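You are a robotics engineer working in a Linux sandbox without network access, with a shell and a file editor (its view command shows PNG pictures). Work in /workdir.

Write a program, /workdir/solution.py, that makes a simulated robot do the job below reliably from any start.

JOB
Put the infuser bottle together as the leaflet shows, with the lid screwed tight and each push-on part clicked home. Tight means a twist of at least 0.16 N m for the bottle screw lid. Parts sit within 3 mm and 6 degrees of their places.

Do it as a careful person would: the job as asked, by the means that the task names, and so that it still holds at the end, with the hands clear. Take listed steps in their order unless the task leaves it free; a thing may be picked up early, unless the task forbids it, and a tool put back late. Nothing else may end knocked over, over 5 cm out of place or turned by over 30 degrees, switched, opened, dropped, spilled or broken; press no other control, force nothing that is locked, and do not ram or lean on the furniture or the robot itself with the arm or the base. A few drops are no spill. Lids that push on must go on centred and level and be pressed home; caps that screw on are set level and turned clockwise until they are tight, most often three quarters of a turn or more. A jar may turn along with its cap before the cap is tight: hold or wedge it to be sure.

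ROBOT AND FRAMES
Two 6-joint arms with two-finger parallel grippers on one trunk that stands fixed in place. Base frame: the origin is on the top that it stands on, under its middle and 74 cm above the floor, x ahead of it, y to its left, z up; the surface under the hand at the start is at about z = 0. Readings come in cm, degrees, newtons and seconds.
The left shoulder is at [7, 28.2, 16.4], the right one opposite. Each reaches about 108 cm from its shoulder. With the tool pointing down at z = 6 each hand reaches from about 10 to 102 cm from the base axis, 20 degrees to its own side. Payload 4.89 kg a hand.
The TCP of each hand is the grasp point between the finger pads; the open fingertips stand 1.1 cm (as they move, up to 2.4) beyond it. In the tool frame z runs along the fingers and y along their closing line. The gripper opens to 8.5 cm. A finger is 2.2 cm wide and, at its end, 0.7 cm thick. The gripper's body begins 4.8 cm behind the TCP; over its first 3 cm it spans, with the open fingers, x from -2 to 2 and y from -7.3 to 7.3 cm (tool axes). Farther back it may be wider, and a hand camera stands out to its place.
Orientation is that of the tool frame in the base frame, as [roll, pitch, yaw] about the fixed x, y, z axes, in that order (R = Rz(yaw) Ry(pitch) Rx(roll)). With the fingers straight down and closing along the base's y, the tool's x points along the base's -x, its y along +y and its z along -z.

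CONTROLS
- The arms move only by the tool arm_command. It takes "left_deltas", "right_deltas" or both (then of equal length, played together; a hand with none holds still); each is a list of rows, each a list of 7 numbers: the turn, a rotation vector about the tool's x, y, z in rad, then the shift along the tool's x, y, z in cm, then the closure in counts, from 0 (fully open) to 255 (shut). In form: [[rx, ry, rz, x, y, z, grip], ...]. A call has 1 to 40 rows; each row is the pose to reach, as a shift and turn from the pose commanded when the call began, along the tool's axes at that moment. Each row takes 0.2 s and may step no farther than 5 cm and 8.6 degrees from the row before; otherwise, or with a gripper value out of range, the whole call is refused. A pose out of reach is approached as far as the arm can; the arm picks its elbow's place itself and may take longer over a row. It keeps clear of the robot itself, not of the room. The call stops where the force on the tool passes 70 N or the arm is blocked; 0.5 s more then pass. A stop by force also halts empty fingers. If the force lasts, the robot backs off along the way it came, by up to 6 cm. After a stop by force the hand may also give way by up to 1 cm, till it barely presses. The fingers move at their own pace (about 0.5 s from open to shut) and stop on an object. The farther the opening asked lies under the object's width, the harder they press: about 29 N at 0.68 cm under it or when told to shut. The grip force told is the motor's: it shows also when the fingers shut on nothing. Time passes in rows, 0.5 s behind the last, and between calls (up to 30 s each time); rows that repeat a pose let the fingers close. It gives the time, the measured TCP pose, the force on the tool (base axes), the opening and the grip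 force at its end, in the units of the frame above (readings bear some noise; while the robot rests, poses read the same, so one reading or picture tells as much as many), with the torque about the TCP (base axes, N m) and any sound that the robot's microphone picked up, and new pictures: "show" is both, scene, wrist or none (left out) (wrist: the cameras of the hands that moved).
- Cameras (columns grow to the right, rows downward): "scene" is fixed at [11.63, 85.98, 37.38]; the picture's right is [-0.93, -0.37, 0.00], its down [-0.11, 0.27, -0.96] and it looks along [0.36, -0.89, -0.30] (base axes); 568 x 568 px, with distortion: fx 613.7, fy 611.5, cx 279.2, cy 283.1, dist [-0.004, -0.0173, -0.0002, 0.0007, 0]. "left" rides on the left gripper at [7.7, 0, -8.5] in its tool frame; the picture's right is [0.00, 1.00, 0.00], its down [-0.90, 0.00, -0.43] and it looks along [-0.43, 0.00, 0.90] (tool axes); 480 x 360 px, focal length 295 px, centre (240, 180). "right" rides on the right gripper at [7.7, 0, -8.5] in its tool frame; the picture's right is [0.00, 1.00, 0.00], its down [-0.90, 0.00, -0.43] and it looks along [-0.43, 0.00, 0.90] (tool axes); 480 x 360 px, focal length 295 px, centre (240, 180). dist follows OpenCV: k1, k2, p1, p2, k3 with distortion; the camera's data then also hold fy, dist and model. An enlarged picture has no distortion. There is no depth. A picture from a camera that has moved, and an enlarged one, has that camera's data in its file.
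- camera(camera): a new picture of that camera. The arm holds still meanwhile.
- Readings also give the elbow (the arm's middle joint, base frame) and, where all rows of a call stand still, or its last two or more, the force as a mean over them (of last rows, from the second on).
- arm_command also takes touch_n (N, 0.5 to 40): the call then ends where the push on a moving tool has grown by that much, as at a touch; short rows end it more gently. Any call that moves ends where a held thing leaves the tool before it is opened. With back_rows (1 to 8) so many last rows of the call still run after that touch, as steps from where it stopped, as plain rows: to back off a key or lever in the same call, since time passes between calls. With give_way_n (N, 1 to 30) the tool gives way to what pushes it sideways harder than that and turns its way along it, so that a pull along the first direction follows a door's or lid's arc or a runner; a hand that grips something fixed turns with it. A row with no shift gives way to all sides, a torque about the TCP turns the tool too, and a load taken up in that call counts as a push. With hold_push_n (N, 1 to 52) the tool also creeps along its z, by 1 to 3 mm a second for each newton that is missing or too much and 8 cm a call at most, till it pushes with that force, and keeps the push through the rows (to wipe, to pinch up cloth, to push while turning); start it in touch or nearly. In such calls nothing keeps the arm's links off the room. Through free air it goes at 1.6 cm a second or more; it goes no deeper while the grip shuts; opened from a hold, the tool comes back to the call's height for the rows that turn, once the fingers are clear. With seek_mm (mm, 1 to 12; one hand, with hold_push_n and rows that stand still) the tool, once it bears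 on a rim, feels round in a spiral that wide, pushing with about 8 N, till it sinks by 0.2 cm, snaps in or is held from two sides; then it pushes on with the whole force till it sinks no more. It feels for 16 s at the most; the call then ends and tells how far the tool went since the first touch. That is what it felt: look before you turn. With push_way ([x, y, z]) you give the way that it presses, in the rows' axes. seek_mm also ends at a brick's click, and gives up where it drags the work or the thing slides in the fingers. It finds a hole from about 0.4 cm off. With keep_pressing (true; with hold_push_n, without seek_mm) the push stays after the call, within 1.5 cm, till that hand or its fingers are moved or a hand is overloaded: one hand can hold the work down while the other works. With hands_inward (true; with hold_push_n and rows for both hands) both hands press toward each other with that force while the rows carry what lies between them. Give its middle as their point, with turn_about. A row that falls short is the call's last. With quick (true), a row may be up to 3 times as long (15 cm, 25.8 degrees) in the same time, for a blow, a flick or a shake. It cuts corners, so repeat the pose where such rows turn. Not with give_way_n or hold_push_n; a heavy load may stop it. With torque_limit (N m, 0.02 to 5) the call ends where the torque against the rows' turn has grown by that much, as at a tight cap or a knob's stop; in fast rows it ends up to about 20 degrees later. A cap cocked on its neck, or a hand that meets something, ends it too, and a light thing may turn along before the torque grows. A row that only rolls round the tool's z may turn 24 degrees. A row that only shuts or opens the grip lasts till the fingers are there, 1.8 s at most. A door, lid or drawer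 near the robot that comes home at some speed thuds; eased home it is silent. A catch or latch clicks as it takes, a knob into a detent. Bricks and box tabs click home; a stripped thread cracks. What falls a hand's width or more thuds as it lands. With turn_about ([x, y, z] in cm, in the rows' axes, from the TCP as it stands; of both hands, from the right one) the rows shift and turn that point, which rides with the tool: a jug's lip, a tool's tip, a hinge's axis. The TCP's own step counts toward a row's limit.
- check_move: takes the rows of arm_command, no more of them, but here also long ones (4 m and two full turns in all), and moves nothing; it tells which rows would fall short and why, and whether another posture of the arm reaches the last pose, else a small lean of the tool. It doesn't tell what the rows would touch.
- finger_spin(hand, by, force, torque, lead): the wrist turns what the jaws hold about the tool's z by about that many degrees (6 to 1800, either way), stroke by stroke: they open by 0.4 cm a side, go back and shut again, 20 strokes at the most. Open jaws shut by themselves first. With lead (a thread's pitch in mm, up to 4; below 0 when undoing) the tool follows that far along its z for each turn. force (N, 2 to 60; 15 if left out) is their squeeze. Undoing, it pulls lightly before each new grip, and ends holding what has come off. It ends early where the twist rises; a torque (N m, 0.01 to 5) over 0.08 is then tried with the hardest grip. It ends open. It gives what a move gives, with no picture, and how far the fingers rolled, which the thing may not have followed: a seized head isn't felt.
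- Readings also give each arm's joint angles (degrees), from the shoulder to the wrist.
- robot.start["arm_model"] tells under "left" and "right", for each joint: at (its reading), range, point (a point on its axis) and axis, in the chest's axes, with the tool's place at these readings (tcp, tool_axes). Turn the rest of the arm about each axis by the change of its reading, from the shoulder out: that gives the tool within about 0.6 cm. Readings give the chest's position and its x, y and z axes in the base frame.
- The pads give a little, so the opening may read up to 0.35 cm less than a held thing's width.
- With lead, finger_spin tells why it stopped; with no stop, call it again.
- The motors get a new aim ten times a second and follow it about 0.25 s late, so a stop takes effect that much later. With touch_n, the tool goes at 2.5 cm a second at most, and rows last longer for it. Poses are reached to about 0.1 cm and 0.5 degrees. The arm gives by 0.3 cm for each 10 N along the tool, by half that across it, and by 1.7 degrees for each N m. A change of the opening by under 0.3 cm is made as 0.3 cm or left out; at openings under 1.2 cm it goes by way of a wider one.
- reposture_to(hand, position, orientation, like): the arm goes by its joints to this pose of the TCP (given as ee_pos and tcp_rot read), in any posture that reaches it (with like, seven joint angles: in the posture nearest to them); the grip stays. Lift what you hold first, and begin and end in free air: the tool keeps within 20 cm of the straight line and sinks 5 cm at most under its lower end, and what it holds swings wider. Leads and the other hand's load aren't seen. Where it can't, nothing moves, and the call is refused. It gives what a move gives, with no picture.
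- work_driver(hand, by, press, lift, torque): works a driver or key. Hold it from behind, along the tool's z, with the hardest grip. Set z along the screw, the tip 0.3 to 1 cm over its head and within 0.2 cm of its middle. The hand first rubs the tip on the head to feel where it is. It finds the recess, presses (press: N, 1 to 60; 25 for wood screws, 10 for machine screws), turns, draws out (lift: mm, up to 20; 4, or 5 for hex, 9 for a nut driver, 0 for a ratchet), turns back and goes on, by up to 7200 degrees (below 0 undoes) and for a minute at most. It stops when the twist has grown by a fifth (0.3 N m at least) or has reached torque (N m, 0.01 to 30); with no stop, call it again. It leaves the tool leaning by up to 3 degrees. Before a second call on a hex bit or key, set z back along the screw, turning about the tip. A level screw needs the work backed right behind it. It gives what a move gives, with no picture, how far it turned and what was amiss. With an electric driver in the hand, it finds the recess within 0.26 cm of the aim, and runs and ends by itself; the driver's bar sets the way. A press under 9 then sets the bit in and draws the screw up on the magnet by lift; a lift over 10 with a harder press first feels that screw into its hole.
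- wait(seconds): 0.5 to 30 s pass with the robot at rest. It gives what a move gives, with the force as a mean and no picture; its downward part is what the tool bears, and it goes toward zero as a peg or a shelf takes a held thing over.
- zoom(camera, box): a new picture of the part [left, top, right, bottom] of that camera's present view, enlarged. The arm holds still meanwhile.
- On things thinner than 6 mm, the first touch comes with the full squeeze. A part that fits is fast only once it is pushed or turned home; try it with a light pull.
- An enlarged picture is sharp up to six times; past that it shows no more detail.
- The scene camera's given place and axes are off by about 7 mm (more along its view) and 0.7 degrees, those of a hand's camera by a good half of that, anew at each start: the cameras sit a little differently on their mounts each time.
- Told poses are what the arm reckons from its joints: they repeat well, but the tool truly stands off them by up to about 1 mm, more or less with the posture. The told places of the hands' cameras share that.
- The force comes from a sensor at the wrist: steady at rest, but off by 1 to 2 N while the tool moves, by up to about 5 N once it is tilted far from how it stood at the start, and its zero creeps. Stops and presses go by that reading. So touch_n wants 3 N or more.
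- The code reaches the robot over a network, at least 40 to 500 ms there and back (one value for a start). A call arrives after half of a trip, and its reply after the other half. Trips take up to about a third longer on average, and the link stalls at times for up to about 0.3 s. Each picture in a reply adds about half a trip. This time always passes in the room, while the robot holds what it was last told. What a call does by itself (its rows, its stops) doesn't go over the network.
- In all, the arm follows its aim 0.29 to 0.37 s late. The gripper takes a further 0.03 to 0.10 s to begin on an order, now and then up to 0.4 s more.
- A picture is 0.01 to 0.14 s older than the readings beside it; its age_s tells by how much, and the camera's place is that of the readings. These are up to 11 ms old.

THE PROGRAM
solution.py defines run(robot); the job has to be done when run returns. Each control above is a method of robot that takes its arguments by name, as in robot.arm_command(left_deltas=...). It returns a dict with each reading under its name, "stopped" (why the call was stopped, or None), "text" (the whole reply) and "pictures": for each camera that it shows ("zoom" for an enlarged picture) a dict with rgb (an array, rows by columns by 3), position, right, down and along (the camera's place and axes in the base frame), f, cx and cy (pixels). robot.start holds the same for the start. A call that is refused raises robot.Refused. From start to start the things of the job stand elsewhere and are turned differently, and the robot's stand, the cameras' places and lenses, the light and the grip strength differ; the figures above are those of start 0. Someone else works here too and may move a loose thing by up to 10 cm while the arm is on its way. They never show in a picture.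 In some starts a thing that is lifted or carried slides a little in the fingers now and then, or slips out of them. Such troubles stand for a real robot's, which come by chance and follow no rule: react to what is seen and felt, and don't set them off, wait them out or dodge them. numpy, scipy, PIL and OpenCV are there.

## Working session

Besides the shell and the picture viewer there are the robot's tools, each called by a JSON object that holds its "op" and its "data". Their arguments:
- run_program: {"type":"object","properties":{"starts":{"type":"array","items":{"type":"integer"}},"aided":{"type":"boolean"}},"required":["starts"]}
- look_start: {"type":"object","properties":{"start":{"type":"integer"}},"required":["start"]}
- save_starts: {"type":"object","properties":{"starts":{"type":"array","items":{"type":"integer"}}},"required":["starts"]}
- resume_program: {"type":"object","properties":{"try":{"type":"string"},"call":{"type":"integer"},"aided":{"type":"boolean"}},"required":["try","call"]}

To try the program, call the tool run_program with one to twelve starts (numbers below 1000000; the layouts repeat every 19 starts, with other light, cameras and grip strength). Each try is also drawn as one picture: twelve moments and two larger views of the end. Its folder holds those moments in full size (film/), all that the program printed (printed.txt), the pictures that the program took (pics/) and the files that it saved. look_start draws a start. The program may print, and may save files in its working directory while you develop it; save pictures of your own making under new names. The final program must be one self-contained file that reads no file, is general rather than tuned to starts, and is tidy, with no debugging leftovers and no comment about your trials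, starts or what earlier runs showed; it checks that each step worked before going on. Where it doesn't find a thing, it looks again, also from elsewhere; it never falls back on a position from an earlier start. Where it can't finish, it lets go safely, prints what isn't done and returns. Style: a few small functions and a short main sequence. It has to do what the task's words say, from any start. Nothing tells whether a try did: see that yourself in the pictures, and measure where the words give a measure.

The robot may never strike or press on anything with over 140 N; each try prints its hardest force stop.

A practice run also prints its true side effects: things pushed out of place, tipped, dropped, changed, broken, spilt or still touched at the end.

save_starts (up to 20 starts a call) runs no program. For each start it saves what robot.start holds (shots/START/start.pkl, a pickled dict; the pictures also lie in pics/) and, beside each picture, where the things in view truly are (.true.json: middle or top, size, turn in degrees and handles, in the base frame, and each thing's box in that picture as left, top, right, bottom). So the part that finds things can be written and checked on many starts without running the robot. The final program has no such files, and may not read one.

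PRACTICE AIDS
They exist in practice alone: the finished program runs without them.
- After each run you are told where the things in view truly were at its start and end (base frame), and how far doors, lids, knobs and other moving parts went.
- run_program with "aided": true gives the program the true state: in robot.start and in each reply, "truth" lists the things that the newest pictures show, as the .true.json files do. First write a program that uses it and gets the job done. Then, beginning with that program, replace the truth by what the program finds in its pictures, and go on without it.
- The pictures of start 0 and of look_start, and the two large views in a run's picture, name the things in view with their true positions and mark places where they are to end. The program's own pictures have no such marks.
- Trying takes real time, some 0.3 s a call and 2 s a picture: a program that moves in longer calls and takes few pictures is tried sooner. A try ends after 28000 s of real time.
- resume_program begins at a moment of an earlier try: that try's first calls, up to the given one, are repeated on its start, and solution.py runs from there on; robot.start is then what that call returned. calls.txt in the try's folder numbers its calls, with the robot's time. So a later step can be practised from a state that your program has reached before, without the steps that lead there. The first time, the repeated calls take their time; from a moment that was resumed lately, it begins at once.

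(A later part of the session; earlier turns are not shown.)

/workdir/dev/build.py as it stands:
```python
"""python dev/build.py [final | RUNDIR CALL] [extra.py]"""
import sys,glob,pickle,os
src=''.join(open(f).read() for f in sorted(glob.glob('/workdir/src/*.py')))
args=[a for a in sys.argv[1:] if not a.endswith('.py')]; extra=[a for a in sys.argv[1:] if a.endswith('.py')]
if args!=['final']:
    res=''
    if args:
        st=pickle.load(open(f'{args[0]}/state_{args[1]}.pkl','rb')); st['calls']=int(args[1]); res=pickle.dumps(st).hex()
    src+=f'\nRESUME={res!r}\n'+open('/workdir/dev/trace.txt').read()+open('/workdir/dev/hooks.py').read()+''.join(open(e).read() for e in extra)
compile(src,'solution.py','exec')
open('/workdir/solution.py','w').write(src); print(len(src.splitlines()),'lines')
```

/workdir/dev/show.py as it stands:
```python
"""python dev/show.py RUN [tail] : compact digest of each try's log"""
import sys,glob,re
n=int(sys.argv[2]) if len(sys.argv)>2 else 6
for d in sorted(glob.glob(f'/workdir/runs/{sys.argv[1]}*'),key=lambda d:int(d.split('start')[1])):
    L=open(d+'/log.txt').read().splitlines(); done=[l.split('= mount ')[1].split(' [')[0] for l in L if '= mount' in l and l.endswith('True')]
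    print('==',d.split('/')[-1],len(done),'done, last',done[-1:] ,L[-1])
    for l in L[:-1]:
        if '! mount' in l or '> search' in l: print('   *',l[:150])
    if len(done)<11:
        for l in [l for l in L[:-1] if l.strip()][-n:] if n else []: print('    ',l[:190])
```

```bash
cd /workdir && python dev/show.py 027 8; cat runs/027_start8/log.txt | cut -c1-200 | sed -n 1,200p
```

```text
== 027_start0 0 done, last [] [402 691s] END cpu 78
   * [107 172s]   > search body left
   * [402 691s] ! mount the left arm has no clear way back
     [393 671s]  > put_down body left
     [396 682s]     l {'touch_n': 4} p [33.53 21.87  5.96] tip 3.87 w 5.21 F [-2.0, 0.2, -0.2] Mz -0.21 j6 -131.4 stopped in row 22 (left hand): the force on the tool changed 
     [402 691s] = mount body [34.45 22.2   8.27] tilt 179.1 err [ 2.05 -0.   -0.13] true tilt 180 -> False
     [402 691s]  > pick body
     [402 691s]   ! plan_grasp the left arm has no clear way back
     [402 691s]  ! pick the left arm has no clear way back
     [402 691s] ! mount the left arm has no clear way back
     [402 691s] 
== 027_start2 2 done, last ['sleeve'] [326 282s] END cpu 59
   * [214 224s]   > search sleeve right
   * [326 282s] ! mount no hand can get at the carry loop
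     [323 282s]    check: row 11, 12, 13, 14, 15 (row 11: joint 6  ... (row 11: joint 6 at its end (1 is at the shoulder); short by 1.2 cm and 48.0 degrees; no clear posture reaches
     [324 282s]    check: row 11, 12, 13, 14, 15 (row 11: joint 6  ... (row 11: joint 6 at its end (1 is at the shoulder); short by 1.1 cm and 40.0 degrees; no clear posture reaches
     [325 282s]    check: row 11, 12, 13, 14, 15, 16 (row 11: join ... (row 11: joint 6 at its end (1 is at the shoulder); short by 1.2 cm and 48.0 degrees; no clear posture reaches
     [326 282s]    check: row 12, 13, 14, 15, 16, 17 (row 12: join ... (row 12: joint 6 at its end (1 is at the shoulder); short by 1.1 cm and 40.0 degrees; no clear posture reaches
     [326 282s]   ! plan_grasp no hand can get at the carry loop
     [326 282s]  ! pick no hand can get at the carry loop
     [326 282s] ! mount no hand can get at the carry loop
     [326 282s] 
== 027_start3 7 done, last ['strainer'] [486 544s] END cpu 69
   * [486 544s] ! mount no hand can get at the seal ring
     [483 544s]    check: row 14, 15 (row 14: the arm would meet t ... (row 14: the arm would meet the other arm; short by 5.7 cm and 0.0 degrees; no clear posture reaches the last 
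     [484 544s]    check: row 14, 15 (row 14: the arm would meet t ... (row 14: the arm would meet the other arm; short by 5.1 cm and 0.0 degrees; no clear posture reaches the last 
     [485 544s]    check: row 15, 16 (row 15: the arm would meet t ... (row 15: the arm would meet the other arm; short by 4.6 cm and 0.0 degrees; no clear posture reaches the last 
     [486 544s]    check: row 17, 18 (row 17: the arm would meet t ... (row 17: the arm would meet the other arm; short by 4.9 cm and 0.0 degrees; no clear posture reaches the last 
     [486 544s]   ! plan_grasp no hand can get at the seal ring
     [486 544s]  ! pick no hand can get at the seal ring
     [486 544s] ! mount no hand can get at the seal ring
     [486 544s] 
== 027_start8 8 done, last ['seal ring'] [491 613s] END cpu 70
   * [491 613s] ! mount the right arm has no clear way to the strainer
     [487 613s]   check: row 16, 17 (row 16: joint 6 at its end ( ... (row 16: joint 6 at its end (1 is at the shoulder); short by 0.5 cm and 36.0 degrees; another posture of the a
     [488 613s]   check: row 16, 17 (row 16: joint 6 at its end ( ... (row 16: joint 6 at its end (1 is at the shoulder); short by 0.5 cm and 36.0 degrees; another posture of the a
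     [489 613s]   check: row 16, 17 (row 16: joint 6 at its end ( ... (row 16: joint 6 at its end (1 is at the shoulder); short by 0.3 cm and 32.0 degrees; another posture of the a
     [490 613s]   check: row 16, 17, 18 (row 16: joint 6 at its e ... (row 16: joint 6 at its end (1 is at the shoulder); short by 0.5 cm and 36.0 degrees; another posture of the a
     [491 613s]   check: row 17, 18, 19, 20 (row 17: joint 6 at i ... (row 17: joint 6 at its end (1 is at the shoulder); short by 0.5 cm and 36.0 degrees; another posture of the a
     [491 613s]  ! carry_over the right arm has no clear way to the strainer
     [491 613s] ! mount the right arm has no clear way to the strainer
     [491 613s] 
== 027_start10 4 done, last ['basket'] [249 304s] END cpu 58
   * [249 304s] ! mount the fingers missed the ice stick
     [237 288s]   fit approach ice stick [48, 49] score 0.67 moved [-0.13 -0.    0.17] [44.65 -0.59  4.79] tilt 0.0 err [-0.05  0.01 -0.01] true tilt 0
     [237 288s]   fit approach ice stick [49] score 0.58 moved [ 0.01  0.   -0.  ] [44.66 -0.59  4.79] tilt 0.0 err [-0.04  0.01 -0.01] true tilt 0
     [237 288s]   fit approach ice stick [48, 49] score 0.67 moved [-0.01 -0.    0.  ] [44.65 -0.59  4.79] tilt 0.0 err [-0.05  0.01 -0.01] true tilt 0
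     [237 288s]   fit approach ice stick [48, 49] score 0.67 moved [ 0. -0.  0.] [44.65 -0.59  4.79] tilt 0.0 err [-0.05  0.01 -0.01] true tilt 0
     [241 293s]     l {'touch_n': 4} p [44.61 -0.58 10.64] tip 8.30 w 3.45 F [0.1, 0.2, 0.4] Mz 0.03 j6 -10.6  
     [249 304s]  ! pick the fingers missed the ice stick
     [249 304s] ! mount the fingers missed the ice stick
     [249 304s] 
== 027_start16 2 done, last ['sleeve'] [235 332s] END cpu 54
   * [235 332s] ! mount the carry loop does not go in
     [208 294s]     r {'touch_n': 4} p [ 33.68 -11.36  18.19] tip 16.18 w 5.59 F [-0.7, 0.3, 0.1] Mz 0.0 j6 -61.2 stopped in row 10 (right hand): the force on the tool change 
     [214 303s]     r {'touch_n': 4} p [ 33.6  -11.33  18.03] tip 16.02 w 5.59 F [0.3, 0.2, -0.7] Mz 0.0 j6 -61.1 stopped in row 11 (right hand): the force on the tool change 
     [221 313s]     r {'touch_n': 4} p [ 33.56 -11.61  18.1 ] tip 16.09 w 5.59 F [-0.6, 0.0, 0.6] Mz 0.01 j6 -61.4 stopped in row 8 (right hand): the force on the tool changed 
     [226 320s]     r {'touch_n': 4} p [ 33.72 -11.62  18.19] tip 16.18 w 5.59 F [-0.4, -0.1, -0.3] Mz 0.01 j6 -61.6 stopped in row 9 (right hand): the force on the tool changed 
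     [233 330s]     r {'touch_n': 4} p [ 33.85 -11.56  18.26] tip 16.25 w 5.59 F [-0.2, -0.3, 0.3] Mz 0.02 j6 -61.7 stopped in row 10 (right hand): the force on the tool change 
     [235 332s]  ! lower the carry loop does not go in
     [235 332s] ! mount the carry loop does not go in
     [235 332s] 
[32 31s] = identify boot [28.38 -4.99  2.25] tilt 0.9 err [-0.12  1.01  0.15] true tilt 0 -> True
[32 31s] = identify body [46.37 14.52  3.23] tilt 90.0 err [ 0.97  0.22 -0.27] true tilt 90 -> True
[70 88s] = identify body [45.49 14.35  3.29] tilt 88.8 err [ 0.09  0.05 -0.21] true tilt 90 -> True
[70 88s] = identify sleeve [41.93 -5.48  3.36] tilt 1.1 err [ 0.03  0.02 -0.04] true tilt 0 -> True
[70 88s] = identify carry loop [23.92 23.78  2.  ] tilt 0.1 err [-0.08  0.08  0.1 ] true tilt 0 -> True
[70 88s] = identify basket [34.83 29.17  5.9 ] tilt 0.2 err [-0.07  0.07  0.1 ] true tilt 0 -> True
[70 88s] = identify ice stick [35.98  5.86  4.78] tilt 0.2 err [-0.02  0.06 -0.02] true tilt 0 -> True
[70 88s] = identify stopper [ 41.68 -30.5    1.84] tilt 1.2 err [-0.02  0.   -0.06] true tilt 0 -> True
[70 88s] = identify strainer [ 32.49 -17.97   2.52] tilt 0.3 err [-0.01  0.03 -0.08] true tilt 0 -> True
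[70 88s] = identify seal ring [ 24.   -17.97   2.03] tilt 0.4 err [-0.    0.03  0.03] true tilt 0 -> True
[70 88s] = identify lid [ 40.79 -21.78   3.25] tilt 0.3 err [-0.01  0.02 -0.05] true tilt 0 -> True
[70 88s] = identify spout [ 14.3  -23.46   1.42] tilt 0.2 err [-0.    0.04  0.02] true tilt 0 -> True
[70 88s] = identify cap [ 33.88 -25.78   2.11] tilt 1.4 err [-0.02  0.02  0.01] true tilt 0 -> True
[70 88s] mount left [ 8.14  0.1  -8.45]
[70 88s] mount right [ 6.96 -0.   -7.42]
[70 88s]  > pick body
[72 88s]   = plan_grasp body [45.49 14.35  3.29] tilt 88.8 err [ 0.09  0.05 -0.21] true tilt 90 -> left (180, 45, 10.5)
[78 127s]   fit approach body [20, 21] score 0.41 moved [-0.02 -0.    0.16] [45.47 14.35  3.45] tilt 88.8 err [ 0.07  0.05 -0.05] true tilt 90
[78 127s]   fit approach body [21] score 0.45 moved [ 0.   -0.01 -0.  ] [45.47 14.35  3.45] tilt 88.9 err [ 0.07  0.05 -0.05] true tilt 90
[78 127s]   fit approach body [20, 21] score 0.40 moved [-0.    0.    0.01] [45.47 14.35  3.47] tilt 88.8 err [ 0.07  0.05 -0.03] true tilt 90
[82 136s]     l {'touch_n': 4} p [45.77 10.43  4.44] tip 2.60 w 6.32 F [0.1, 0.0, -0.2] Mz 0.03 j6 -38.9  
[89 145s]  > put_down body left
[90 145s]   check: row 16, 17 (row 16: joint 6 at its end ( ... (row 16: joint 6 at its end (1 is at the shoulder); short by 0.2 cm and 45.0 degrees; another posture of the a
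[91 145s]   check: row 17, 18, 19 (row 17: joint 6 at its e ... (row 17: joint 6 at its end (1 is at the shoulder); short by 0.2 cm and 40.0 degrees; another posture of the a
[92 145s]   check: row 12, 13, 14 (row 12: joint 6 at its e ... (row 12: joint 6 at its end (1 is at the shoulder); short by 0.2 cm and 46.0 degrees; another posture of the a
[93 145s]   check: row 13, 14, 15 (row 13: joint 6 at its e ... (row 13: joint 6 at its end (1 is at the shoulder); short by 0.2 cm and 34.0 degrees; another posture of the a
[94 145s]   check: row 13, 14, 15, 16 (row 13: joint 6 at i ... (row 13: joint 6 at its end (1 is at the shoulder); short by 0.2 cm and 46.0 degrees; another posture of the a
[95 145s]   check: row 14, 15, 16, 17 (row 14: joint 6 at i ... (row 14: joint 6 at its end (1 is at the shoulder); short by 0.2 cm and 34.0 degrees; another posture of the a
[98 157s]     l {'touch_n': 4} p [39.93 15.86 12.37] tip 10.27 w 5.15 F [-2.6, -0.9, 0.4] Mz 0.17 j6 -137.0 stopped in row 20 (left hand): the force on the tool changed 
[103 165s] = mount body [39.51 15.22  8.4 ] tilt 0.0 err [-5.89  0.92  4.9 ] true tilt 90 -> False
[103 165s]  > pick body
[105 165s]   = plan_grasp body [39.51 15.22  8.4 ] tilt 0.0 err [-5.89  0.92  4.9 ] true tilt 90 -> left (0, 0, 13.4)
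[111 174s]   fit approach body [22, 23] score 0.32 moved [ 0.05 -0.01  0.04] [39.56 15.21  8.44] tilt 1.3 err [0.06 0.01 0.04] true tilt 0
[111 174s]   fit approach body [23] score 0.25 moved [-0. -0.  0.] [39.56 15.2   8.45] tilt 1.3 err [0.06 0.   0.05] true tilt 0
[111 174s]   fit approach body [22, 23] score 0.32 moved [ 0.01 -0.01 -0.  ] [39.57 15.2   8.44] tilt 1.4 err [ 0.07 -0.    0.04] true tilt 0
[111 174s]   fit approach body [22, 23] score 0.29 moved [-0.14  0.03 -0.02] [39.43 15.23  8.42] tilt 0.0 err [-0.07  0.03  0.02] true tilt 0
[115 181s]     l {'touch_n': 4} p [39.42 15.21 16.56] tip 14.57 w 5.67 F [-0.7, -0.1, 0.7] Mz 0.04 j6 20.4  
[122 190s]  > carry_over body left
[128 196s]   fit locate_bottle boot [24, 25] score 0.47 moved [0.02 0.03 0.01] [28.49 -5.92  2.09] tilt 0.0 err [-0.01  0.08 -0.01] true tilt 0
[128 196s]   fit locate_bottle boot [24, 25] score 0.47 moved [-0.   -0.    0.01] [28.49 -5.92  2.09] tilt 0.0 err [-0.01  0.08 -0.01] true tilt 0
[129 196s]   fit check_load body [26] score 0.50 moved [-0.02  0.01  0.03] [28.49 -5.91 12.99] tilt 0.3 err [-0.01 -0.01 -0.01] true tilt 0
[129 196s]  > lower body left
[133 206s]     l {'touch_n': 4} p [28.44 -5.89 17.12] tip 14.91 w 4.5 F [-0.2, -0.5, 1.6] Mz 0.02 j6 20.0 stopped in row 21 (left hand): the force on the tool changed 
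[134 208s]    l {'hold_push_n': 14} p [28.53 -5.92 17.08] tip 14.87 w 4.5 F [-1.3, -0.5, 12.6] Mz 0.03 j6 19.9  
[135 210s]    l {'hold_push_n': 22} p [28.55 -5.97 16.93] tip 14.72 w 4.5 F [-1.9, 0.0, 21.1] Mz 0.01 j6 19.9  snap
[145 220s]   fit is_seated body [27, 28] score 0.42 moved [ 0.05 -0.03  0.02] [28.54 -5.95  8.82] tilt 0.2 err [-0.06  0.05  0.02] true tilt 0
[145 220s]  = is_seated body [28.54 -5.95  8.82] tilt 0.2 err [-0.06  0.05  0.02] true tilt 0 -> True
[145 220s] = mount body [28.54 -5.95  8.8 ] tilt 0.0 err [-0.06  0.05  0.  ] true tilt 0 -> True
[145 220s]  > pick sleeve
[147 220s]   = plan_grasp sleeve [41.93 -5.48  3.36] tilt 1.1 err [ 0.03  0.02 -0.04] true tilt 0 -> left (315, 0, 3.7)
[153 226s]   fit approach sleeve [29, 30] score 0.57 moved [-0.03  0.06  0.05] [41.9  -5.43  3.41] tilt 0.6 err [0.   0.07 0.01] true tilt 0
[153 226s]   fit approach sleeve [30] score 0.62 moved [0.01 0.   0.  ] [41.91 -5.43  3.41] tilt 0.6 err [0.01 0.07 0.01] true tilt 0
[153 226s]   fit approach sleeve [29, 30] score 0.57 moved [-0.01  0.   -0.  ] [41.9  -5.43  3.41] tilt 0.6 err [0.   0.07 0.01] true tilt 0
[153 226s]   fit approach sleeve [29, 30] score 0.53 moved [-0.   -0.   -0.03] [41.9  -5.43  3.38] tilt 0.0 err [-0.    0.07 -0.02] true tilt 0
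[155 230s]     l {'touch_n': 4} p [43.83 -3.49  7.03] tip 4.59 w 1.8 F [-1.0, -0.3, -0.5] Mz 0.02 j6 -7.7  
[158 234s]  > carry_over sleeve left
[164 239s]   fit locate_bottle body [31, 32] score 0.35 moved [ 0.02 -0.04  0.  ] [28.57 -6.    8.8 ] tilt 0.0 err [-0.03  0.    0.  ] true tilt 0
[164 239s]   fit locate_bottle body [31, 32] score 0.35 moved [0. 0. 0.] [28.57 -5.99  8.8 ] tilt 0.0 err [-0.03  0.01  0.  ] true tilt 0
[165 239s]   fit check_load sleeve [33] score 0.45 moved [ 0.01  0.03 -0.04] [28.59 -5.9  20.93] tilt 0.1 err [-0.01  0.   -0.07] true tilt 0
[165 239s]  > lower sleeve left
[169 251s]     l {'touch_n': 4} p [30.93 -4.63 18.7 ] tip 16.26 w 0.53 F [-0.7, 0.4, 3.4] Mz 0.02 j6 -12.9  
[171 253s]     l {} p [30.86 -4.62 21.17] tip 18.72 w 1.4 F [-0.6, -0.2, -0.2] Mz 0.0 j6 -13.0  thud
[179 259s]   fit is_seated sleeve [34, 35] score 0.37 moved [-0.08  0.12 -0.03] [28.49 -5.87  5.75] tilt 0.2 err [-0.01  0.13 -0.05] true tilt 0
[179 259s]  = is_seated sleeve [28.49 -5.87  5.75] tilt 0.2 err [-0.01  0.13 -0.05] true tilt 0 -> True
[179 259s] = mount sleeve [28.49 -5.87  5.78] tilt 0.0 err [-0.01  0.13 -0.02] true tilt 0 -> True
[179 259s]  > pick carry loop
[182 265s]    check: row 13, 14 (row 13: the arm would meet t ... (row 13: the arm would meet the other arm; short by 1.6 cm and 1.0 degrees; no clear posture reaches the last 
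[183 265s]    check: row 13, 14 (row 13: the arm would meet t ... (row 13: the arm would meet the other arm; short by 1.4 cm and 0.0 degrees; no clear posture reaches the last 
[184 265s]    check: row 14, 15 (row 14: the arm would meet t ... (row 14: the arm would meet the other arm; short by 3.9 cm and 0.0 degrees; no clear posture reaches the last 
[185 265s]    check: row 15, 16 (row 15: the arm would meet t ... (row 15: the arm would meet the other arm; short by 2.8 cm and 0.0 degrees; no clear posture reaches the last 
[186 265s]    check: row 17, 18 (row 17: the arm would meet t ... (row 17: the arm would meet the other arm; short by 2.4 cm and 0.0 degrees; no clear posture reaches the last 
[187 265s]    check: row 13, 14 (row 13: the arm would meet t ... (row 13: the arm would meet the other arm; short by 1.9 cm and 1.0 degrees; no clear posture reaches the last 
[188 265s]    check: row 15, 16 (row 15: the arm would meet t ... (row 15: the arm would meet the other arm; short by 5.1 cm and 0.0 degrees; no clear posture reaches the last 
[189 265s]    check: row 17, 18 (row 17: the arm would meet t ... (row 17: the arm would meet the other arm; short by 4.9 cm and 0.0 degrees; no clear posture reaches the last 
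[190 265s]    check: row 13, 14 (row 13: the arm would meet t ... (row 13: the arm would meet the other arm; short by 1.5 cm and 1.0 degrees; no clear posture reaches the last 
< truncated 56 characters >eet t ... (row 13: the arm would meet the other arm; short by 1.7 cm and 1.0 degrees; no clear posture reaches the last 
[192 265s]    check: row 13, 14 (row 13: the arm would meet t ... (row 13: the arm would meet the other arm; short by 1.9 cm and 1.0 degrees; no clear posture reaches the last 
[193 265s]    check: row 14, 15 (row 14: the arm would meet t ... (row 14: the arm would meet the other arm; short by 6.0 cm and 0.0 degrees; no clear posture reaches the last 
[194 265s]    check: row 15, 16 (row 15: the arm would meet t ... (row 15: the arm would meet the other arm; short by 5.0 cm and 0.0 degrees; no clear posture reaches the last 
[195 265s]    check: row 17, 18 (row 17: the arm would meet t ... (row 17: the arm would meet the other arm; short by 4.6 cm and 0.0 degrees; no clear posture reaches the last 
[197 265s]   = plan_grasp carry loop [23.92 23.78  2.  ] tilt 0.1 err [-0.08  0.08  0.1 ] true tilt 0 -> left (315, 0, 0.08)
[203 274s]   fit approach carry loop [36, 37] score 0.57 moved [ 0.04 -0.04  0.01] [23.96 23.74  2.01] tilt 0.9 err [-0.04  0.04  0.11] true tilt 0
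[203 274s]   fit approach carry loop [37] score 0.55 moved [ 0.01  0.   -0.  ] [23.97 23.74  2.01] tilt 0.9 err [-0.03  0.04  0.11] true tilt 0
[203 274s]   fit approach carry loop [36, 37] score 0.57 moved [-0.01 -0.   -0.  ] [23.96 23.74  2.01] tilt 0.9 err [-0.04  0.04  0.11] true tilt 0
[203 274s]   fit approach carry loop [36, 37] score 0.55 moved [ 0.   -0.   -0.01] [23.96 23.74  2.  ] tilt 0.0 err [-0.04  0.04  0.1 ] true tilt 0
[207 280s]     l {'touch_n': 4} p [24.04 23.77  3.77] tip 2.05 w 6.79 F [-0.9, -0.6, 0.2] Mz 0.04 j6 -30.6  
[212 286s]  > carry_over carry loop left
[218 292s]   fit locate_bottle body [38, 39] score 0.37 moved [-0.05  0.01  0.01] [28.52 -5.98  8.81] tilt 0.0 err [0.02 0.02 0.01] true tilt 0
[218 292s]   fit locate_bottle body [38, 39] score 0.37 moved [-0.    0.    0.01] [28.52 -5.98  8.82] tilt 0.0 err [0.02 0.02 0.02] true tilt 0
[219 292s]   fit check_load carry loop [40] score 0.37 moved [ 0.09 -0.08  0.12] [28.71 -5.95 18.96] tilt 0.5 err [-0.04  0.06  0.06] true tilt 2
[219 292s]  > lower carry loop left
[223 303s]     l {'touch_n': 4} p [28.49 -5.95 16.21] tip 14.20 w 5.61 F [-1.1, 0.1, 1.3] Mz 0.02 j6 5.1 stopped in row 23 (left hand): the force on the tool changed 
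[233 312s]   fit is_seated carry loop [41, 42] score 0.42 moved [ 0.04 -0.04  0.07] [28.55 -6.02 14.37] tilt 0.5 err [ 0.03 -0.02  0.07] true tilt 0
[233 312s]  = is_seated carry loop [28.55 -6.02 14.37] tilt 0.5 err [ 0.03 -0.02  0.07] true tilt 0 -> True
[233 312s] = mount carry loop [28.55 -6.02 14.3 ] tilt 0.0 err [ 0.03 -0.02  0.  ] true tilt 0 -> True
[233 312s]  > pick basket
[235 312s]   = plan_grasp basket [34.83 29.17  5.9 ] tilt 0.2 err [-0.07  0.07  0.1 ] true tilt 0 -> left (345, 0, 8.85)
[241 318s]   fit approach basket [43, 44] score 0.56 moved [ 0.02 -0.   -0.16] [34.85 29.17  5.74] tilt 0.2 err [-0.05  0.07 -0.06] true tilt 0
[241 318s]   fit approach basket [44] score 0.58 moved [-0.01 -0.01 -0.01] [34.85 29.16  5.73] tilt 0.4 err [-0.05  0.06 -0.07] true tilt 0
[241 318s]   fit approach basket [43, 44] score 0.56 moved [ 0.01  0.01 -0.  ] [34.85 29.17  5.73] tilt 0.2 err [-0.05  0.07 -0.07] true tilt 0
[241 318s]   fit approach basket [43, 44] score 0.54 moved [-0.   -0.    0.01] [34.85 29.17  5.74] tilt 0.0 err [-0.05  0.07 -0.06] true tilt 0
[245 324s]     l {'touch_n': 4} p [34.86 29.13 12.04] tip 9.89 w 4.87 F [0.1, -0.2, 0.4] Mz 0.03 j6 -15.6  
[248 329s]  > carry_over basket left
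[254 335s]   fit locate_bottle carry loop [45, 46] score 0.43 moved [-0.01  0.03  0.01] [28.55 -5.99 14.31] tilt 0.0 err [0.03 0.02 0.01] true tilt 0
[254 335s]   fit locate_bottle carry loop [45, 46] score 0.44 moved [0.   0.   0.02] [28.55 -5.99 14.34] tilt 0.0 err [0.03 0.02 0.04] true tilt 0
[255 335s]   fit check_load basket [47] score 0.55 moved [0.04 0.03 0.  ] [28.64 -5.95 23.41] tilt 0.4 err [0.04 0.05 0.01] true tilt 0
[255 335s]  > lower basket left
[259 349s]     l {'touch_n': 4} p [28.53 -5.95 22.56] tip 20.24 w 3.63 F [0.0, -0.3, 0.3] Mz 0.03 j6 -10.1  
[260 354s]     l {'touch_n': 4} p [28.63 -5.95 18.97] tip 16.65 w 3.63 F [-0.6, 0.3, 3.9] Mz 0.02 j6 -10.2  
[270 364s]   fit is_seated basket [48, 49] score 0.55 moved [0.09 0.01 0.03] [28.64 -5.98 12.68] tilt 0.1 err [ 0.04  0.02 -0.02] true tilt 0
[270 364s]  = is_seated basket [28.64 -5.98 12.68] tilt 0.1 err [ 0.04  0.02 -0.02] true tilt 0 -> True
[270 364s] = mount basket [28.64 -5.98 12.65] tilt 0.0 err [ 0.04  0.02 -0.05] true tilt 0 -> True
[270 364s]  > pick ice stick
[272 364s]   = plan_grasp ice stick [35.98  5.86  4.78] tilt 0.2 err [-0.02  0.06 -0.02] true tilt 0 -> left (315, 0, 7.35)
[278 369s]   fit approach ice stick [50, 51] score 0.62 moved [ 0.01  0.   -0.06] [35.99  5.86  4.71] tilt 0.1 err [-0.01  0.06 -0.09] true tilt 0
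[278 369s]   fit approach ice stick [51] score 0.66 moved [-0.01 -0.    0.  ] [35.97  5.86  4.72] tilt 0.1 err [-0.03  0.06 -0.08] true tilt 0
[278 369s]   fit approach ice stick [50, 51] score 0.62 moved [ 0.01  0.   -0.  ] [35.99  5.86  4.71] tilt 0.1 err [-0.01  0.06 -0.09] true tilt 0
[278 369s]   fit approach ice stick [50, 51] score 0.62 moved [ 0. -0.  0.] [35.99  5.86  4.72] tilt 0.0 err [-0.01  0.06 -0.08] true tilt 0
[282 375s]     l {'touch_n': 4} p [35.99  5.88 10.56] tip 8.22 w 3.41 F [-0.3, -0.5, -0.1] Mz 0.05 j6 -11.0  
[289 384s]  > carry_over ice stick left
[295 389s]   fit locate_bottle basket [52, 53] score 0.53 moved [-0.02  0.04  0.03] [28.63 -5.94 12.68] tilt 0.0 err [ 0.03  0.06 -0.02] true tilt 0
[295 389s]   fit locate_bottle basket [52, 53] score 0.55 moved [-0.    0.    0.02] [28.63 -5.94 12.7 ] tilt 0.0 err [0.03 0.06 0.  ] true tilt 0
[296 389s]   fit check_load ice stick [54] score 0.47 moved [-0.   -0.01  0.  ] [28.65 -5.99 23.53] tilt 0.4 err [-0.05  0.01  0.03] true tilt 0
[296 389s]  > lower ice stick left
[298 400s]     l {'touch_n': 4} p [28.64 -5.89 22.41] tip 19.98 w 2.2 F [-0.5, 0.2, -0.3] Mz 0.04 j6 -10.2  
[299 404s]     l {'touch_n': 4} p [28.62 -5.89 19.97] tip 17.54 w 2.2 F [-0.2, -0.2, -0.4] Mz 0.03 j6 -10.2  
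[308 412s]   fit is_seated ice stick [55, 56] score 0.38 moved [ 0.22 -0.12  0.01] [28.84 -6.06 12.05] tilt 2.5 err [ 0.14  0.04 -0.05] true tilt 0
[308 412s]  = is_seated ice stick [28.84 -6.06 12.05] tilt 2.5 err [ 0.14  0.04 -0.05] true tilt 0 -> True
[308 412s] = mount ice stick [28.84 -6.06 12.04] tilt 0.0 err [ 0.14  0.04 -0.06] true tilt 0 -> True
[308 412s]  > pick stopper
[312 418s]   = plan_grasp stopper [ 41.68 -30.5    1.84] tilt 1.2 err [-0.02  0.   -0.06] true tilt 0 -> right (330, 0, 1.4)
[318 423s]   fit approach stopper [57, 58] score 0.72 moved [ 0.05 -0.01  0.14] [ 41.73 -30.5    1.98] tilt 0.1 err [ 0.03 -0.    0.08] true tilt 0
[318 423s]   fit approach stopper [58] score 0.72 moved [ 0.01 -0.01 -0.01] [ 41.73 -30.51   1.98] tilt 0.1 err [ 0.03 -0.01  0.08] true tilt 0
[318 423s]   fit approach stopper [57, 58] score 0.71 moved [-0.01  0.01  0.01] [ 41.72 -30.5    1.98] tilt 0.1 err [ 0.02 -0.    0.08] true tilt 0
[318 423s]   fit approach stopper [57, 58] score 0.72 moved [-0. -0.  0.] [ 41.72 -30.5    1.98] tilt 0.0 err [ 0.02 -0.    0.08] true tilt 0
[322 429s]     r {'touch_n': 4} p [ 41.77 -30.47   4.88] tip 2.46 w 2.36 F [0.3, 0.4, 0.2] Mz -0.01 j6 27.0  
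[330 440s]  > carry_over stopper right
[336 445s]   fit locate_bottle ice stick [59, 60] score 0.42 moved [-0.08 -0.02 -0.01] [28.76 -6.08 12.03] tilt 0.0 err [ 0.06  0.02 -0.07] true tilt 0
[336 445s]   fit locate_bottle ice stick [59, 60] score 0.43 moved [ 0.   -0.   -0.01] [28.76 -6.08 12.03] tilt 0.0 err [ 0.06  0.02 -0.07] true tilt 0
[337 445s]   fit check_load stopper [61] score 0.59 moved [ 0.01  0.03 -0.11] [28.87 -6.09 20.7 ] tilt 0.4 err [ 0.07  0.01 -0.  ] true tilt 3
[337 445s]  > lower stopper right
[341 454s]     r {'touch_n': 4} p [28.69 -6.01 19.88] tip 17.43 w 1.21 F [0.4, -0.3, 2.1] Mz 0.0 j6 24.9  
[345 459s]  > press stopper right
[350 467s]     r {'touch_n': 4} p [28.8  -6.11 19.95] tip 17.53 w 0.0 F [0.4, 0.4, 1.6] Mz -0.01 j6 24.2 stopped in row 11 (right hand): the force on the tool change 
[351 470s]     r {'hold_push_n': 14} p [28.85 -6.01 19.84] tip 17.42 w 0.0 F [0.5, 0.1, 14.7] Mz 0.01 j6 24.3  
[352 472s]     r {'hold_push_n': 22} p [28.93 -6.03 19.72] tip 17.30 w 0.0 F [0.6, 0.4, 22.6] Mz 0.0 j6 24.2  snap
[361 479s]   fit is_seated stopper [62, 63] score 0.61 moved [0.01 0.04 0.09] [28.77 -6.04 16.45] tilt 0.1 err [-0.03 -0.04  0.05] true tilt 0
[361 479s]  = is_seated stopper [28.77 -6.04 16.45] tilt 0.1 err [-0.03 -0.04  0.05] true tilt 0 -> True
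[361 479s] = mount stopper [28.77 -6.04 16.36] tilt 0.0 err [-0.03 -0.04 -0.04] true tilt 0 -> True
[361 479s]  > pick strainer
[363 479s]   = plan_grasp strainer [ 32.49 -17.97   2.52] tilt 0.3 err [-0.01  0.03 -0.08] true tilt 0 -> right (30, 0, 1.05)
[369 486s]   fit approach strainer [64, 65] score 0.63 moved [ 0.07 -0.03  0.02] [ 32.55 -18.     2.55] tilt 0.2 err [ 0.05  0.   -0.05] true tilt 0
[369 486s]   fit approach strainer [65] score 0.52 moved [ 0.01 -0.01  0.  ] [ 32.56 -18.     2.55] tilt 0.2 err [ 0.06 -0.   -0.05] true tilt 0
[369 486s]   fit approach strainer [64, 65] score 0.63 moved [-0.01  0.01 -0.  ] [ 32.55 -18.     2.55] tilt 0.2 err [ 0.05  0.   -0.05] true tilt 0
[369 486s]   fit approach strainer [64, 65] score 0.63 moved [-0.  0. -0.] [ 32.55 -18.     2.54] tilt 0.0 err [ 0.05  0.   -0.06] true tilt 0
[373 492s]     r {'touch_n': 4} p [ 32.56 -17.97   5.22] tip 2.79 w 2.23 F [1.0, 0.2, 0.3] Mz 0.0 j6 -10.0  
[380 501s]  > carry_over strainer right
[386 506s]   fit locate_bottle basket [66, 67] score 0.60 moved [ 0.15 -0.07  0.04] [28.69 -6.04 12.69] tilt 0.0 err [-0.01 -0.04 -0.01] true tilt 0
[386 506s]   fit locate_bottle basket [66, 67] score 0.60 moved [-0.    0.    0.02] [28.69 -6.03 12.71] tilt 0.0 err [-0.01 -0.03  0.01] true tilt 0
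[387 506s]   fit check_load strainer [68] score 0.47 moved [ 0.02  0.03 -0.02] [28.65 -5.94 20.49] tilt 0.3 err [ 0.05 -0.04 -0.01] true tilt 0
[387 506s]  > lower strainer right
[389 511s]     r {'touch_n': 4} p [28.72 -5.94 20.69] tip 18.24 w 0.99 F [0.3, 0.3, 1.1] Mz 0.0 j6 -5.7 stopped in row 12 (right hand): the force on the tool change 
[390 514s]    r {'hold_push_n': 14} p [28.73 -5.99 20.64] tip 18.19 w 0.99 F [-0.2, 0.5, 13.5] Mz 0.0 j6 -5.8  
[391 516s]    r {'hold_push_n': 22} p [28.77 -5.96 20.53] tip 18.08 w 0.99 F [0.2, -0.5, 20.4] Mz -0.01 j6 -5.7  snap
[401 526s]   fit is_seated strainer [69, 70] score 0.73 moved [0.02 0.03 0.07] [28.72 -6.   17.93] tilt 0.3 err [ 0.02 -0.    0.03] true tilt 0
[401 526s]  = is_seated strainer [28.72 -6.   17.93] tilt 0.3 err [ 0.02 -0.    0.03] true tilt 0 -> True
[401 526s] = mount strainer [28.72 -6.   17.86] tilt 0.0 err [ 0.02 -0.   -0.04] true tilt 0 -> True
[401 526s]  > pick seal ring
[405 530s]   = plan_grasp seal ring [ 24.   -17.97   2.03] tilt 0.4 err [-0.    0.03  0.03] true tilt 0 -> left (285, 0, 0.15)
[411 539s]   fit approach seal ring [71, 72] score 0.67 moved [ 0.01  0.04 -0.06] [ 24.   -17.93   1.97] tilt 0.8 err [ 0.    0.07 -0.03] true tilt 0
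[411 539s]   fit approach seal ring [72] score 0.64 moved [ 0.01 -0.   -0.  ] [ 24.01 -17.94   1.96] tilt 0.8 err [ 0.01  0.06 -0.04] true tilt 0
[411 539s]   fit approach seal ring [71, 72] score 0.67 moved [-0.01  0.    0.  ] [ 24.   -17.93   1.97] tilt 0.9 err [ 0.    0.07 -0.03] true tilt 0
[411 539s]   fit approach seal ring [71, 72] score 0.65 moved [ 0. -0. -0.] [ 24.   -17.93   1.96] tilt 0.0 err [ 0.    0.07 -0.04] true tilt 0
[415 545s]     l {'touch_n': 4} p [ 23.97 -17.93   4.28] tip 1.83 w 1.21 F [-0.3, -0.6, 0.4] Mz 0.04 j6 -14.2  
[420 551s]  > carry_over seal ring left
[426 556s]   fit locate_bottle strainer [73, 74] score 0.59 moved [-0.01  0.08  0.  ] [28.71 -5.92 17.86] tilt 0.0 err [ 0.01  0.08 -0.04] true tilt 0
[426 556s]   fit locate_bottle strainer [73, 74] score 0.59 moved [0. 0. 0.] [28.71 -5.92 17.86] tilt 0.0 err [ 0.01  0.08 -0.04] true tilt 0
[427 556s]   fit check_load seal ring [75] score 0.39 moved [0.07 0.01 0.04] [28.84 -5.96 21.17] tilt 0.3 err [-0.06  0.04 -0.03] true tilt 2
[427 556s]  > lower seal ring left
[430 563s]     l {'touch_n': 4} p [28.79 -5.96 20.2 ] tip 17.76 w 2.01 F [0.3, 0.1, 2.9] Mz 0.03 j6 -9.7  
[440 572s]   fit is_seated seal ring [76, 77] score 0.54 moved [0.01 0.02 0.05] [28.72 -5.9  16.88] tilt 0.5 err [ 0.02 -0.   -0.02] true tilt 0
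[440 572s]  = is_seated seal ring [28.72 -5.9  16.88] tilt 0.5 err [ 0.02 -0.   -0.02] true tilt 0 -> True
[440 572s] = mount seal ring [28.72 -5.9  16.83] tilt 0.0 err [ 0.02 -0.   -0.07] true tilt 0 -> True
[440 572s]  > pick lid
[444 577s]   = plan_grasp lid [ 40.79 -21.78   3.25] tilt 0.3 err [-0.01  0.02 -0.05] true tilt 0 -> right (15, 0, 2.3)
[450 582s]   fit approach lid [78, 79] score 0.61 moved [ 0.05 -0.04 -0.07] [ 40.84 -21.83   3.18] tilt 0.6 err [ 0.04 -0.03 -0.12] true tilt 0
[450 582s]   fit approach lid [79] score 0.45 moved [0.01 0.   0.  ] [ 40.85 -21.83   3.18] tilt 0.6 err [ 0.05 -0.03 -0.12] true tilt 0
[450 582s]   fit approach lid [78, 79] score 0.60 moved [-0.01 -0.   -0.  ] [ 40.84 -21.83   3.18] tilt 0.6 err [ 0.04 -0.03 -0.12] true tilt 0
[450 582s]   fit approach lid [78, 79] score 0.60 moved [ 0.    0.02 -0.  ] [ 40.85 -21.81   3.18] tilt 0.0 err [ 0.05 -0.01 -0.12] true tilt 0
[452 587s]     r {'touch_n': 4} p [ 40.83 -21.79   5.17] tip 3.45 w 6.79 F [0.4, 0.3, 0.6] Mz 0.0 j6 -4.4  
[459 597s]  > hold_bottle left
[462 607s]     l {'touch_n': 4} p [28.58 -5.93 10.41] tip 9.29 w 8.53 F [-1.5, -1.6, -2.8] Mz 0.0 j6 14.4  
[466 613s]  > carry_over lid right
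[467 613s]   check: row 16, 17 (row 16: joint 6 at its end ( ... (row 16: joint 6 at its end (1 is at the shoulder); short by 0.4 cm and 40.0 degrees; another posture of the a
[468 613s]   check: row 16, 17 (row 16: joint 6 at its end ( ... (row 16: joint 6 at its end (1 is at the shoulder); short by 0.4 cm and 40.0 degrees; another posture of the a
[469 613s]   check: row 16, 17 (row 16: joint 6 at its end ( ... (row 16: joint 6 at its end (1 is at the shoulder); short by 0.4 cm and 40.0 degrees; another posture of the a
[470 613s]   check: row 16, 17, 18 (row 16: joint 6 at its e ... (row 16: joint 6 at its end (1 is at the shoulder); short by 0.5 cm and 40.0 degrees; another posture of the a
[471 613s]   check: row 17, 18, 19 (row 17: joint 6 at its e ... (row 17: joint 6 at its end (1 is at the shoulder); short by 0.4 cm and 36.0 degrees; another posture of the a
[472 613s]   check: row 16, 17 (row 16: joint 6 at its end ( ... (row 16: joint 6 at its end (1 is at the shoulder); short by 0.3 cm and 31.0 degrees; another posture of the a
[473 613s]   check: row 16, 17 (row 16: joint 6 at its end ( ... (row 16: joint 6 at its end (1 is at the shoulder); short by 0.3 cm and 31.0 degrees; another posture of the a
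```

```bash
cd /workdir && ls runs/027_start8/*.pkl; python dev/build.py runs/027_start8 440; sed -n 238,252p runs/027_start10/calls.txt | cut -c1-330
```

```text
runs/027_start8/state_103.pkl
runs/027_start8/state_145.pkl
runs/027_start8/state_179.pkl
runs/027_start8/state_233.pkl
runs/027_start8/state_270.pkl
runs/027_start8/state_308.pkl
runs/027_start8/state_361.pkl
runs/027_start8/state_401.pkl
runs/027_start8/state_440.pkl
runs/027_start8/state_70.pkl
runs/027_start8/views.pkl
1194 lines
238 289.9 s arm_command
239 291.0 s arm_command
240 292.1 s arm_command
241 293.4 s arm_command
242 294.5 s arm_command
243 295.6 s arm_command
244 296.7 s arm_command
245 298.4 s arm_command
246 300.3 s arm_command
247 301.4 s arm_command
248 302.4 s arm_command
249 303.5 s arm_command
```

{"op": "resume_program", "data": {"try": "runs/027_start8", "call": 440, "aided": true}}

```text
start 8: the program ran to its end; ended at 736 s after 120 calls; force stops 0; side effects: none; picture: runs/029_start8/film.png
truly, at the start (base frame, cm): grip sleeve middle [41.9, -5.5, 3.4], turned 39.0 degrees; carry loop middle [24.0, 22.2, 2.0], turned -90.0 degrees; infuser basket middle [34.9, 29.1, 5.8], turned 109.0 degrees; ice stick middle [36.0, 5.8, 4.8], turned -132.0 degrees; seal ring middle [24.0, -18.0, 2.0], turned -90.0 degrees; bottle body middle [45.4, 14.3, 3.5], turned -90.0 degrees; ice stick stopper middle [41.7, -30.5, 1.9], turned -173.0 degrees; strainer middle [32.5, -18.0, 2.6], turned -90.0 degrees; bottle screw lid middle [40.8, -21.8, 3.3], turned 20.0 degrees; spout cap middle [33.9, -25.8, 2.1], turned -18.0 degrees; bottle leaflet middle [59.8, -6.0, 13.3], turned -90.0 degrees; purple stock tumbler middle [63.0, -52.5, 4.5], turned 90.0 degrees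; red stock tumbler middle [62.5, -61.0, 4.5], turned 90.0 degrees; bottle work board middle [32.5, -6.0, 1.1], turned -90.0 degrees; bottle boot middle [28.5, -6.0, 2.1], turned -90.0 degrees
truly, at the end (base frame, cm): grip sleeve middle [28.5, -5.9, 5.8], turned 29.0 degrees; carry loop middle [28.6, -7.5, 14.4], turned -87.0 degrees; infuser basket middle [28.5, -6.0, 12.7], turned 65.0 degrees; ice stick middle [28.6, -6.0, 12.1], turned -145.0 degrees; bottle body middle [28.5, -6.0, 8.8], turned 28.0 degrees; strainer middle [28.5, -6.0, 17.9], turned -74.0 degrees; bottle screw lid middle [28.5, -6.0, 17.2], turned -148.0 degrees; spout cap middle [33.9, -25.8, 2.1], turned -18.0 degrees; bottle work board middle [32.5, -6.0, 1.1], turned -90.0 degrees; bottle boot middle [28.5, -6.0, 2.1], turned -90.0 degrees; bottle leaflet middle [59.8, -6.0, 13.3], turned -90.0 degrees; purple stock tumbler middle [63.0, -52.5, 4.5], turned 90.0 degrees; red stock tumbler middle [62.5, -61.0, 4.5], turned 90.0 degrees
EXC Trouble('no hand can get at the spout')
```

```bash
cd /workdir && grep -v "fit approach" runs/029_start8/log.txt | cut -c1-200 | awk '/check:/{c++; if(c>4) next} {print}'
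```

```text
[440 0s]  > pick lid
[444 577s]   = plan_grasp lid [ 40.79 -21.78   3.25] tilt 0.3 -> right (15, 0, 2.3)
[452 587s]     r {'touch_n': 4} p [ 40.84 -21.81   5.18] tip 3.46 w 6.79 F [0.8, 0.7, 0.2] Mz 0.02 j6 -4.6  
[459 597s]  > hold_bottle left
[462 607s]     l {'touch_n': 4} p [28.62 -5.9  10.34] tip 9.22 w 8.53 F [-1.5, -1.6, -2.8] Mz -0.01 j6 13.8  
[466 613s]  > carry_over lid right
[472 623s]   fit locate_bottle strainer [2, 3] score 0.43 moved [-0.07 -0.05  0.03] [28.63 -5.97 17.88] tilt 0.0 err [ 0.03 -0.07 -0.02] true tilt 0
[472 623s]   fit locate_bottle strainer [2, 3] score 0.43 moved [0.   0.   0.01] [28.64 -5.97 17.9 ] tilt 0.0 err [ 0.04 -0.07 -0.  ] true tilt 0
[473 623s]   fit check_load lid [4] score 0.47 moved [-0.01 -0.    0.02] [28.68 -5.93 23.25] tilt 0.4 err [-0.02 -0.03 -0.05] true tilt 0
[473 623s]  > lower lid right
[477 634s]     r {'touch_n': 4} p [28.6  -5.97 19.95] tip 17.92 w 5.49 F [-0.2, 0.4, 3.8] Mz 0.0 j6 -155.2  
[477 634s]  > screw_tight lid right
[478 636s]     r {'hold_push_n': 6} p [28.59 -5.97 19.94] tip 17.91 w 5.49 F [0.0, 0.2, 4.3] Mz 0.0 j6 -155.2  
[479 640s]     r {'hold_push_n': 6, 'torque_limit': 0.15} p [28.64 -6.02 19.81] tip 17.78 w 5.49 F [0.5, -0.4, 6.3] Mz 0.03 j6 -35.7  
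[480 644s]     r {'hold_push_n': 6, 'torque_limit': 0.15} p [28.57 -6.   19.68] tip 17.65 w 5.49 F [-0.6, 0.4, 2.6] Mz 0.06 j6 84.5  
[481 647s]     r {'hold_push_n': 6, 'torque_limit': 0.15} p [28.59 -5.96 19.58] tip 17.55 w 5.49 F [-0.5, 0.9, 3.8] Mz 0.04 j6 168.1  
[486 662s]     r {'hold_push_n': 6} p [28.64 -5.99 19.55] tip 17.53 w 5.55 F [0.0, 0.6, 6.4] Mz 0.0 j6 -165.3  
[487 666s]     r {'hold_push_n': 6, 'torque_limit': 0.15} p [28.57 -6.05 19.43] tip 17.41 w 5.55 F [0.3, -0.2, 5.6] Mz 0.05 j6 -45.2  
[488 670s]     r {'hold_push_n': 6, 'torque_limit': 0.15} p [28.52 -5.93 19.29] tip 17.27 w 5.55 F [-1.2, 0.1, 3.7] Mz 0.02 j6 74.5  
[489 673s]     r {'hold_push_n': 6, 'torque_limit': 0.15} p [28.63 -5.95 19.19] tip 17.17 w 5.55 F [-0.6, 0.9, 6.0] Mz 0.04 j6 167.9  
[494 689s]     r {'hold_push_n': 6} p [28.67 -5.95 19.2 ] tip 17.19 w 5.61 F [0.1, 1.1, 5.8] Mz -0.01 j6 -165.1  
[495 691s]     r {'hold_push_n': 6, 'torque_limit': 0.15} p [28.65 -6.05 19.17] tip 17.16 w 5.61 F [1.3, 0.4, 1.2] Mz -0.18 j6 -117.8 stopped in row 8 (right hand): the torque grew by the amount 
[496 693s]     r {'hold_push_n': 6} p [28.66 -6.04 19.16] tip 17.15 w 5.61 F [-0.3, 0.0, 5.7] Mz 0.2 j6 -114.5  
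[497 694s]     r {'hold_push_n': 6} p [28.66 -6.03 19.15] tip 17.14 w 5.61 F [0.1, -0.4, 5.9] Mz 0.25 j6 -110.6  
[498 696s]     r {'hold_push_n': 6} p [28.66 -6.03 19.15] tip 17.14 w 5.61 F [0.4, -0.3, 5.8] Mz 0.3 j6 -106.6  
[508 705s]   fit is_seated lid [5, 6] score 0.65 moved [-0.09 -0.05 -0.02] [28.55 -6.03 17.13] tilt 1.6 err [ 0.05 -0.03 -0.07] true tilt 0
[508 705s]  = is_seated lid [28.55 -6.03 17.13] tilt 1.6 err [ 0.05 -0.03 -0.07] true tilt 0 -> True
[514 715s] = mount lid [28.55 -6.03 17.14] tilt 0.0 err [ 0.05 -0.03 -0.05] true tilt 0 -> True
[514 715s]  > pick spout
[517 722s]    check: row 14, 15, 16, 17 (row 14: the arm woul ... (row 14: the arm would meet the other arm; short by 1.3 cm and 4.0 degrees; no clear posture reaches the last 
[518 722s]    check: row 15, 16, 17, 18 (row 15: the arm woul ... (row 15: the arm would meet the other arm; short by 1.6 cm and 5.0 degrees; no clear posture reaches the last 
[519 722s]    check: row 17, 18, 19, 20 (row 17: the arm woul ... (row 17: the arm would meet the other arm; short by 2.4 cm and 7.0 degrees; no clear posture reaches the last 
[520 722s]    check: row 12, 13, 14 (row 12: the arm would me ... (row 12: the arm would meet the other arm; short by 1.6 cm and 4.0 degrees; no clear posture reaches the last 
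[560 722s]   ! plan_grasp no hand can get at the spout
[560 722s]  ! pick no hand can get at the spout
[560 722s] ! mount no hand can get at the spout
[560 722s] 
[560 722s] END cpu 10
```

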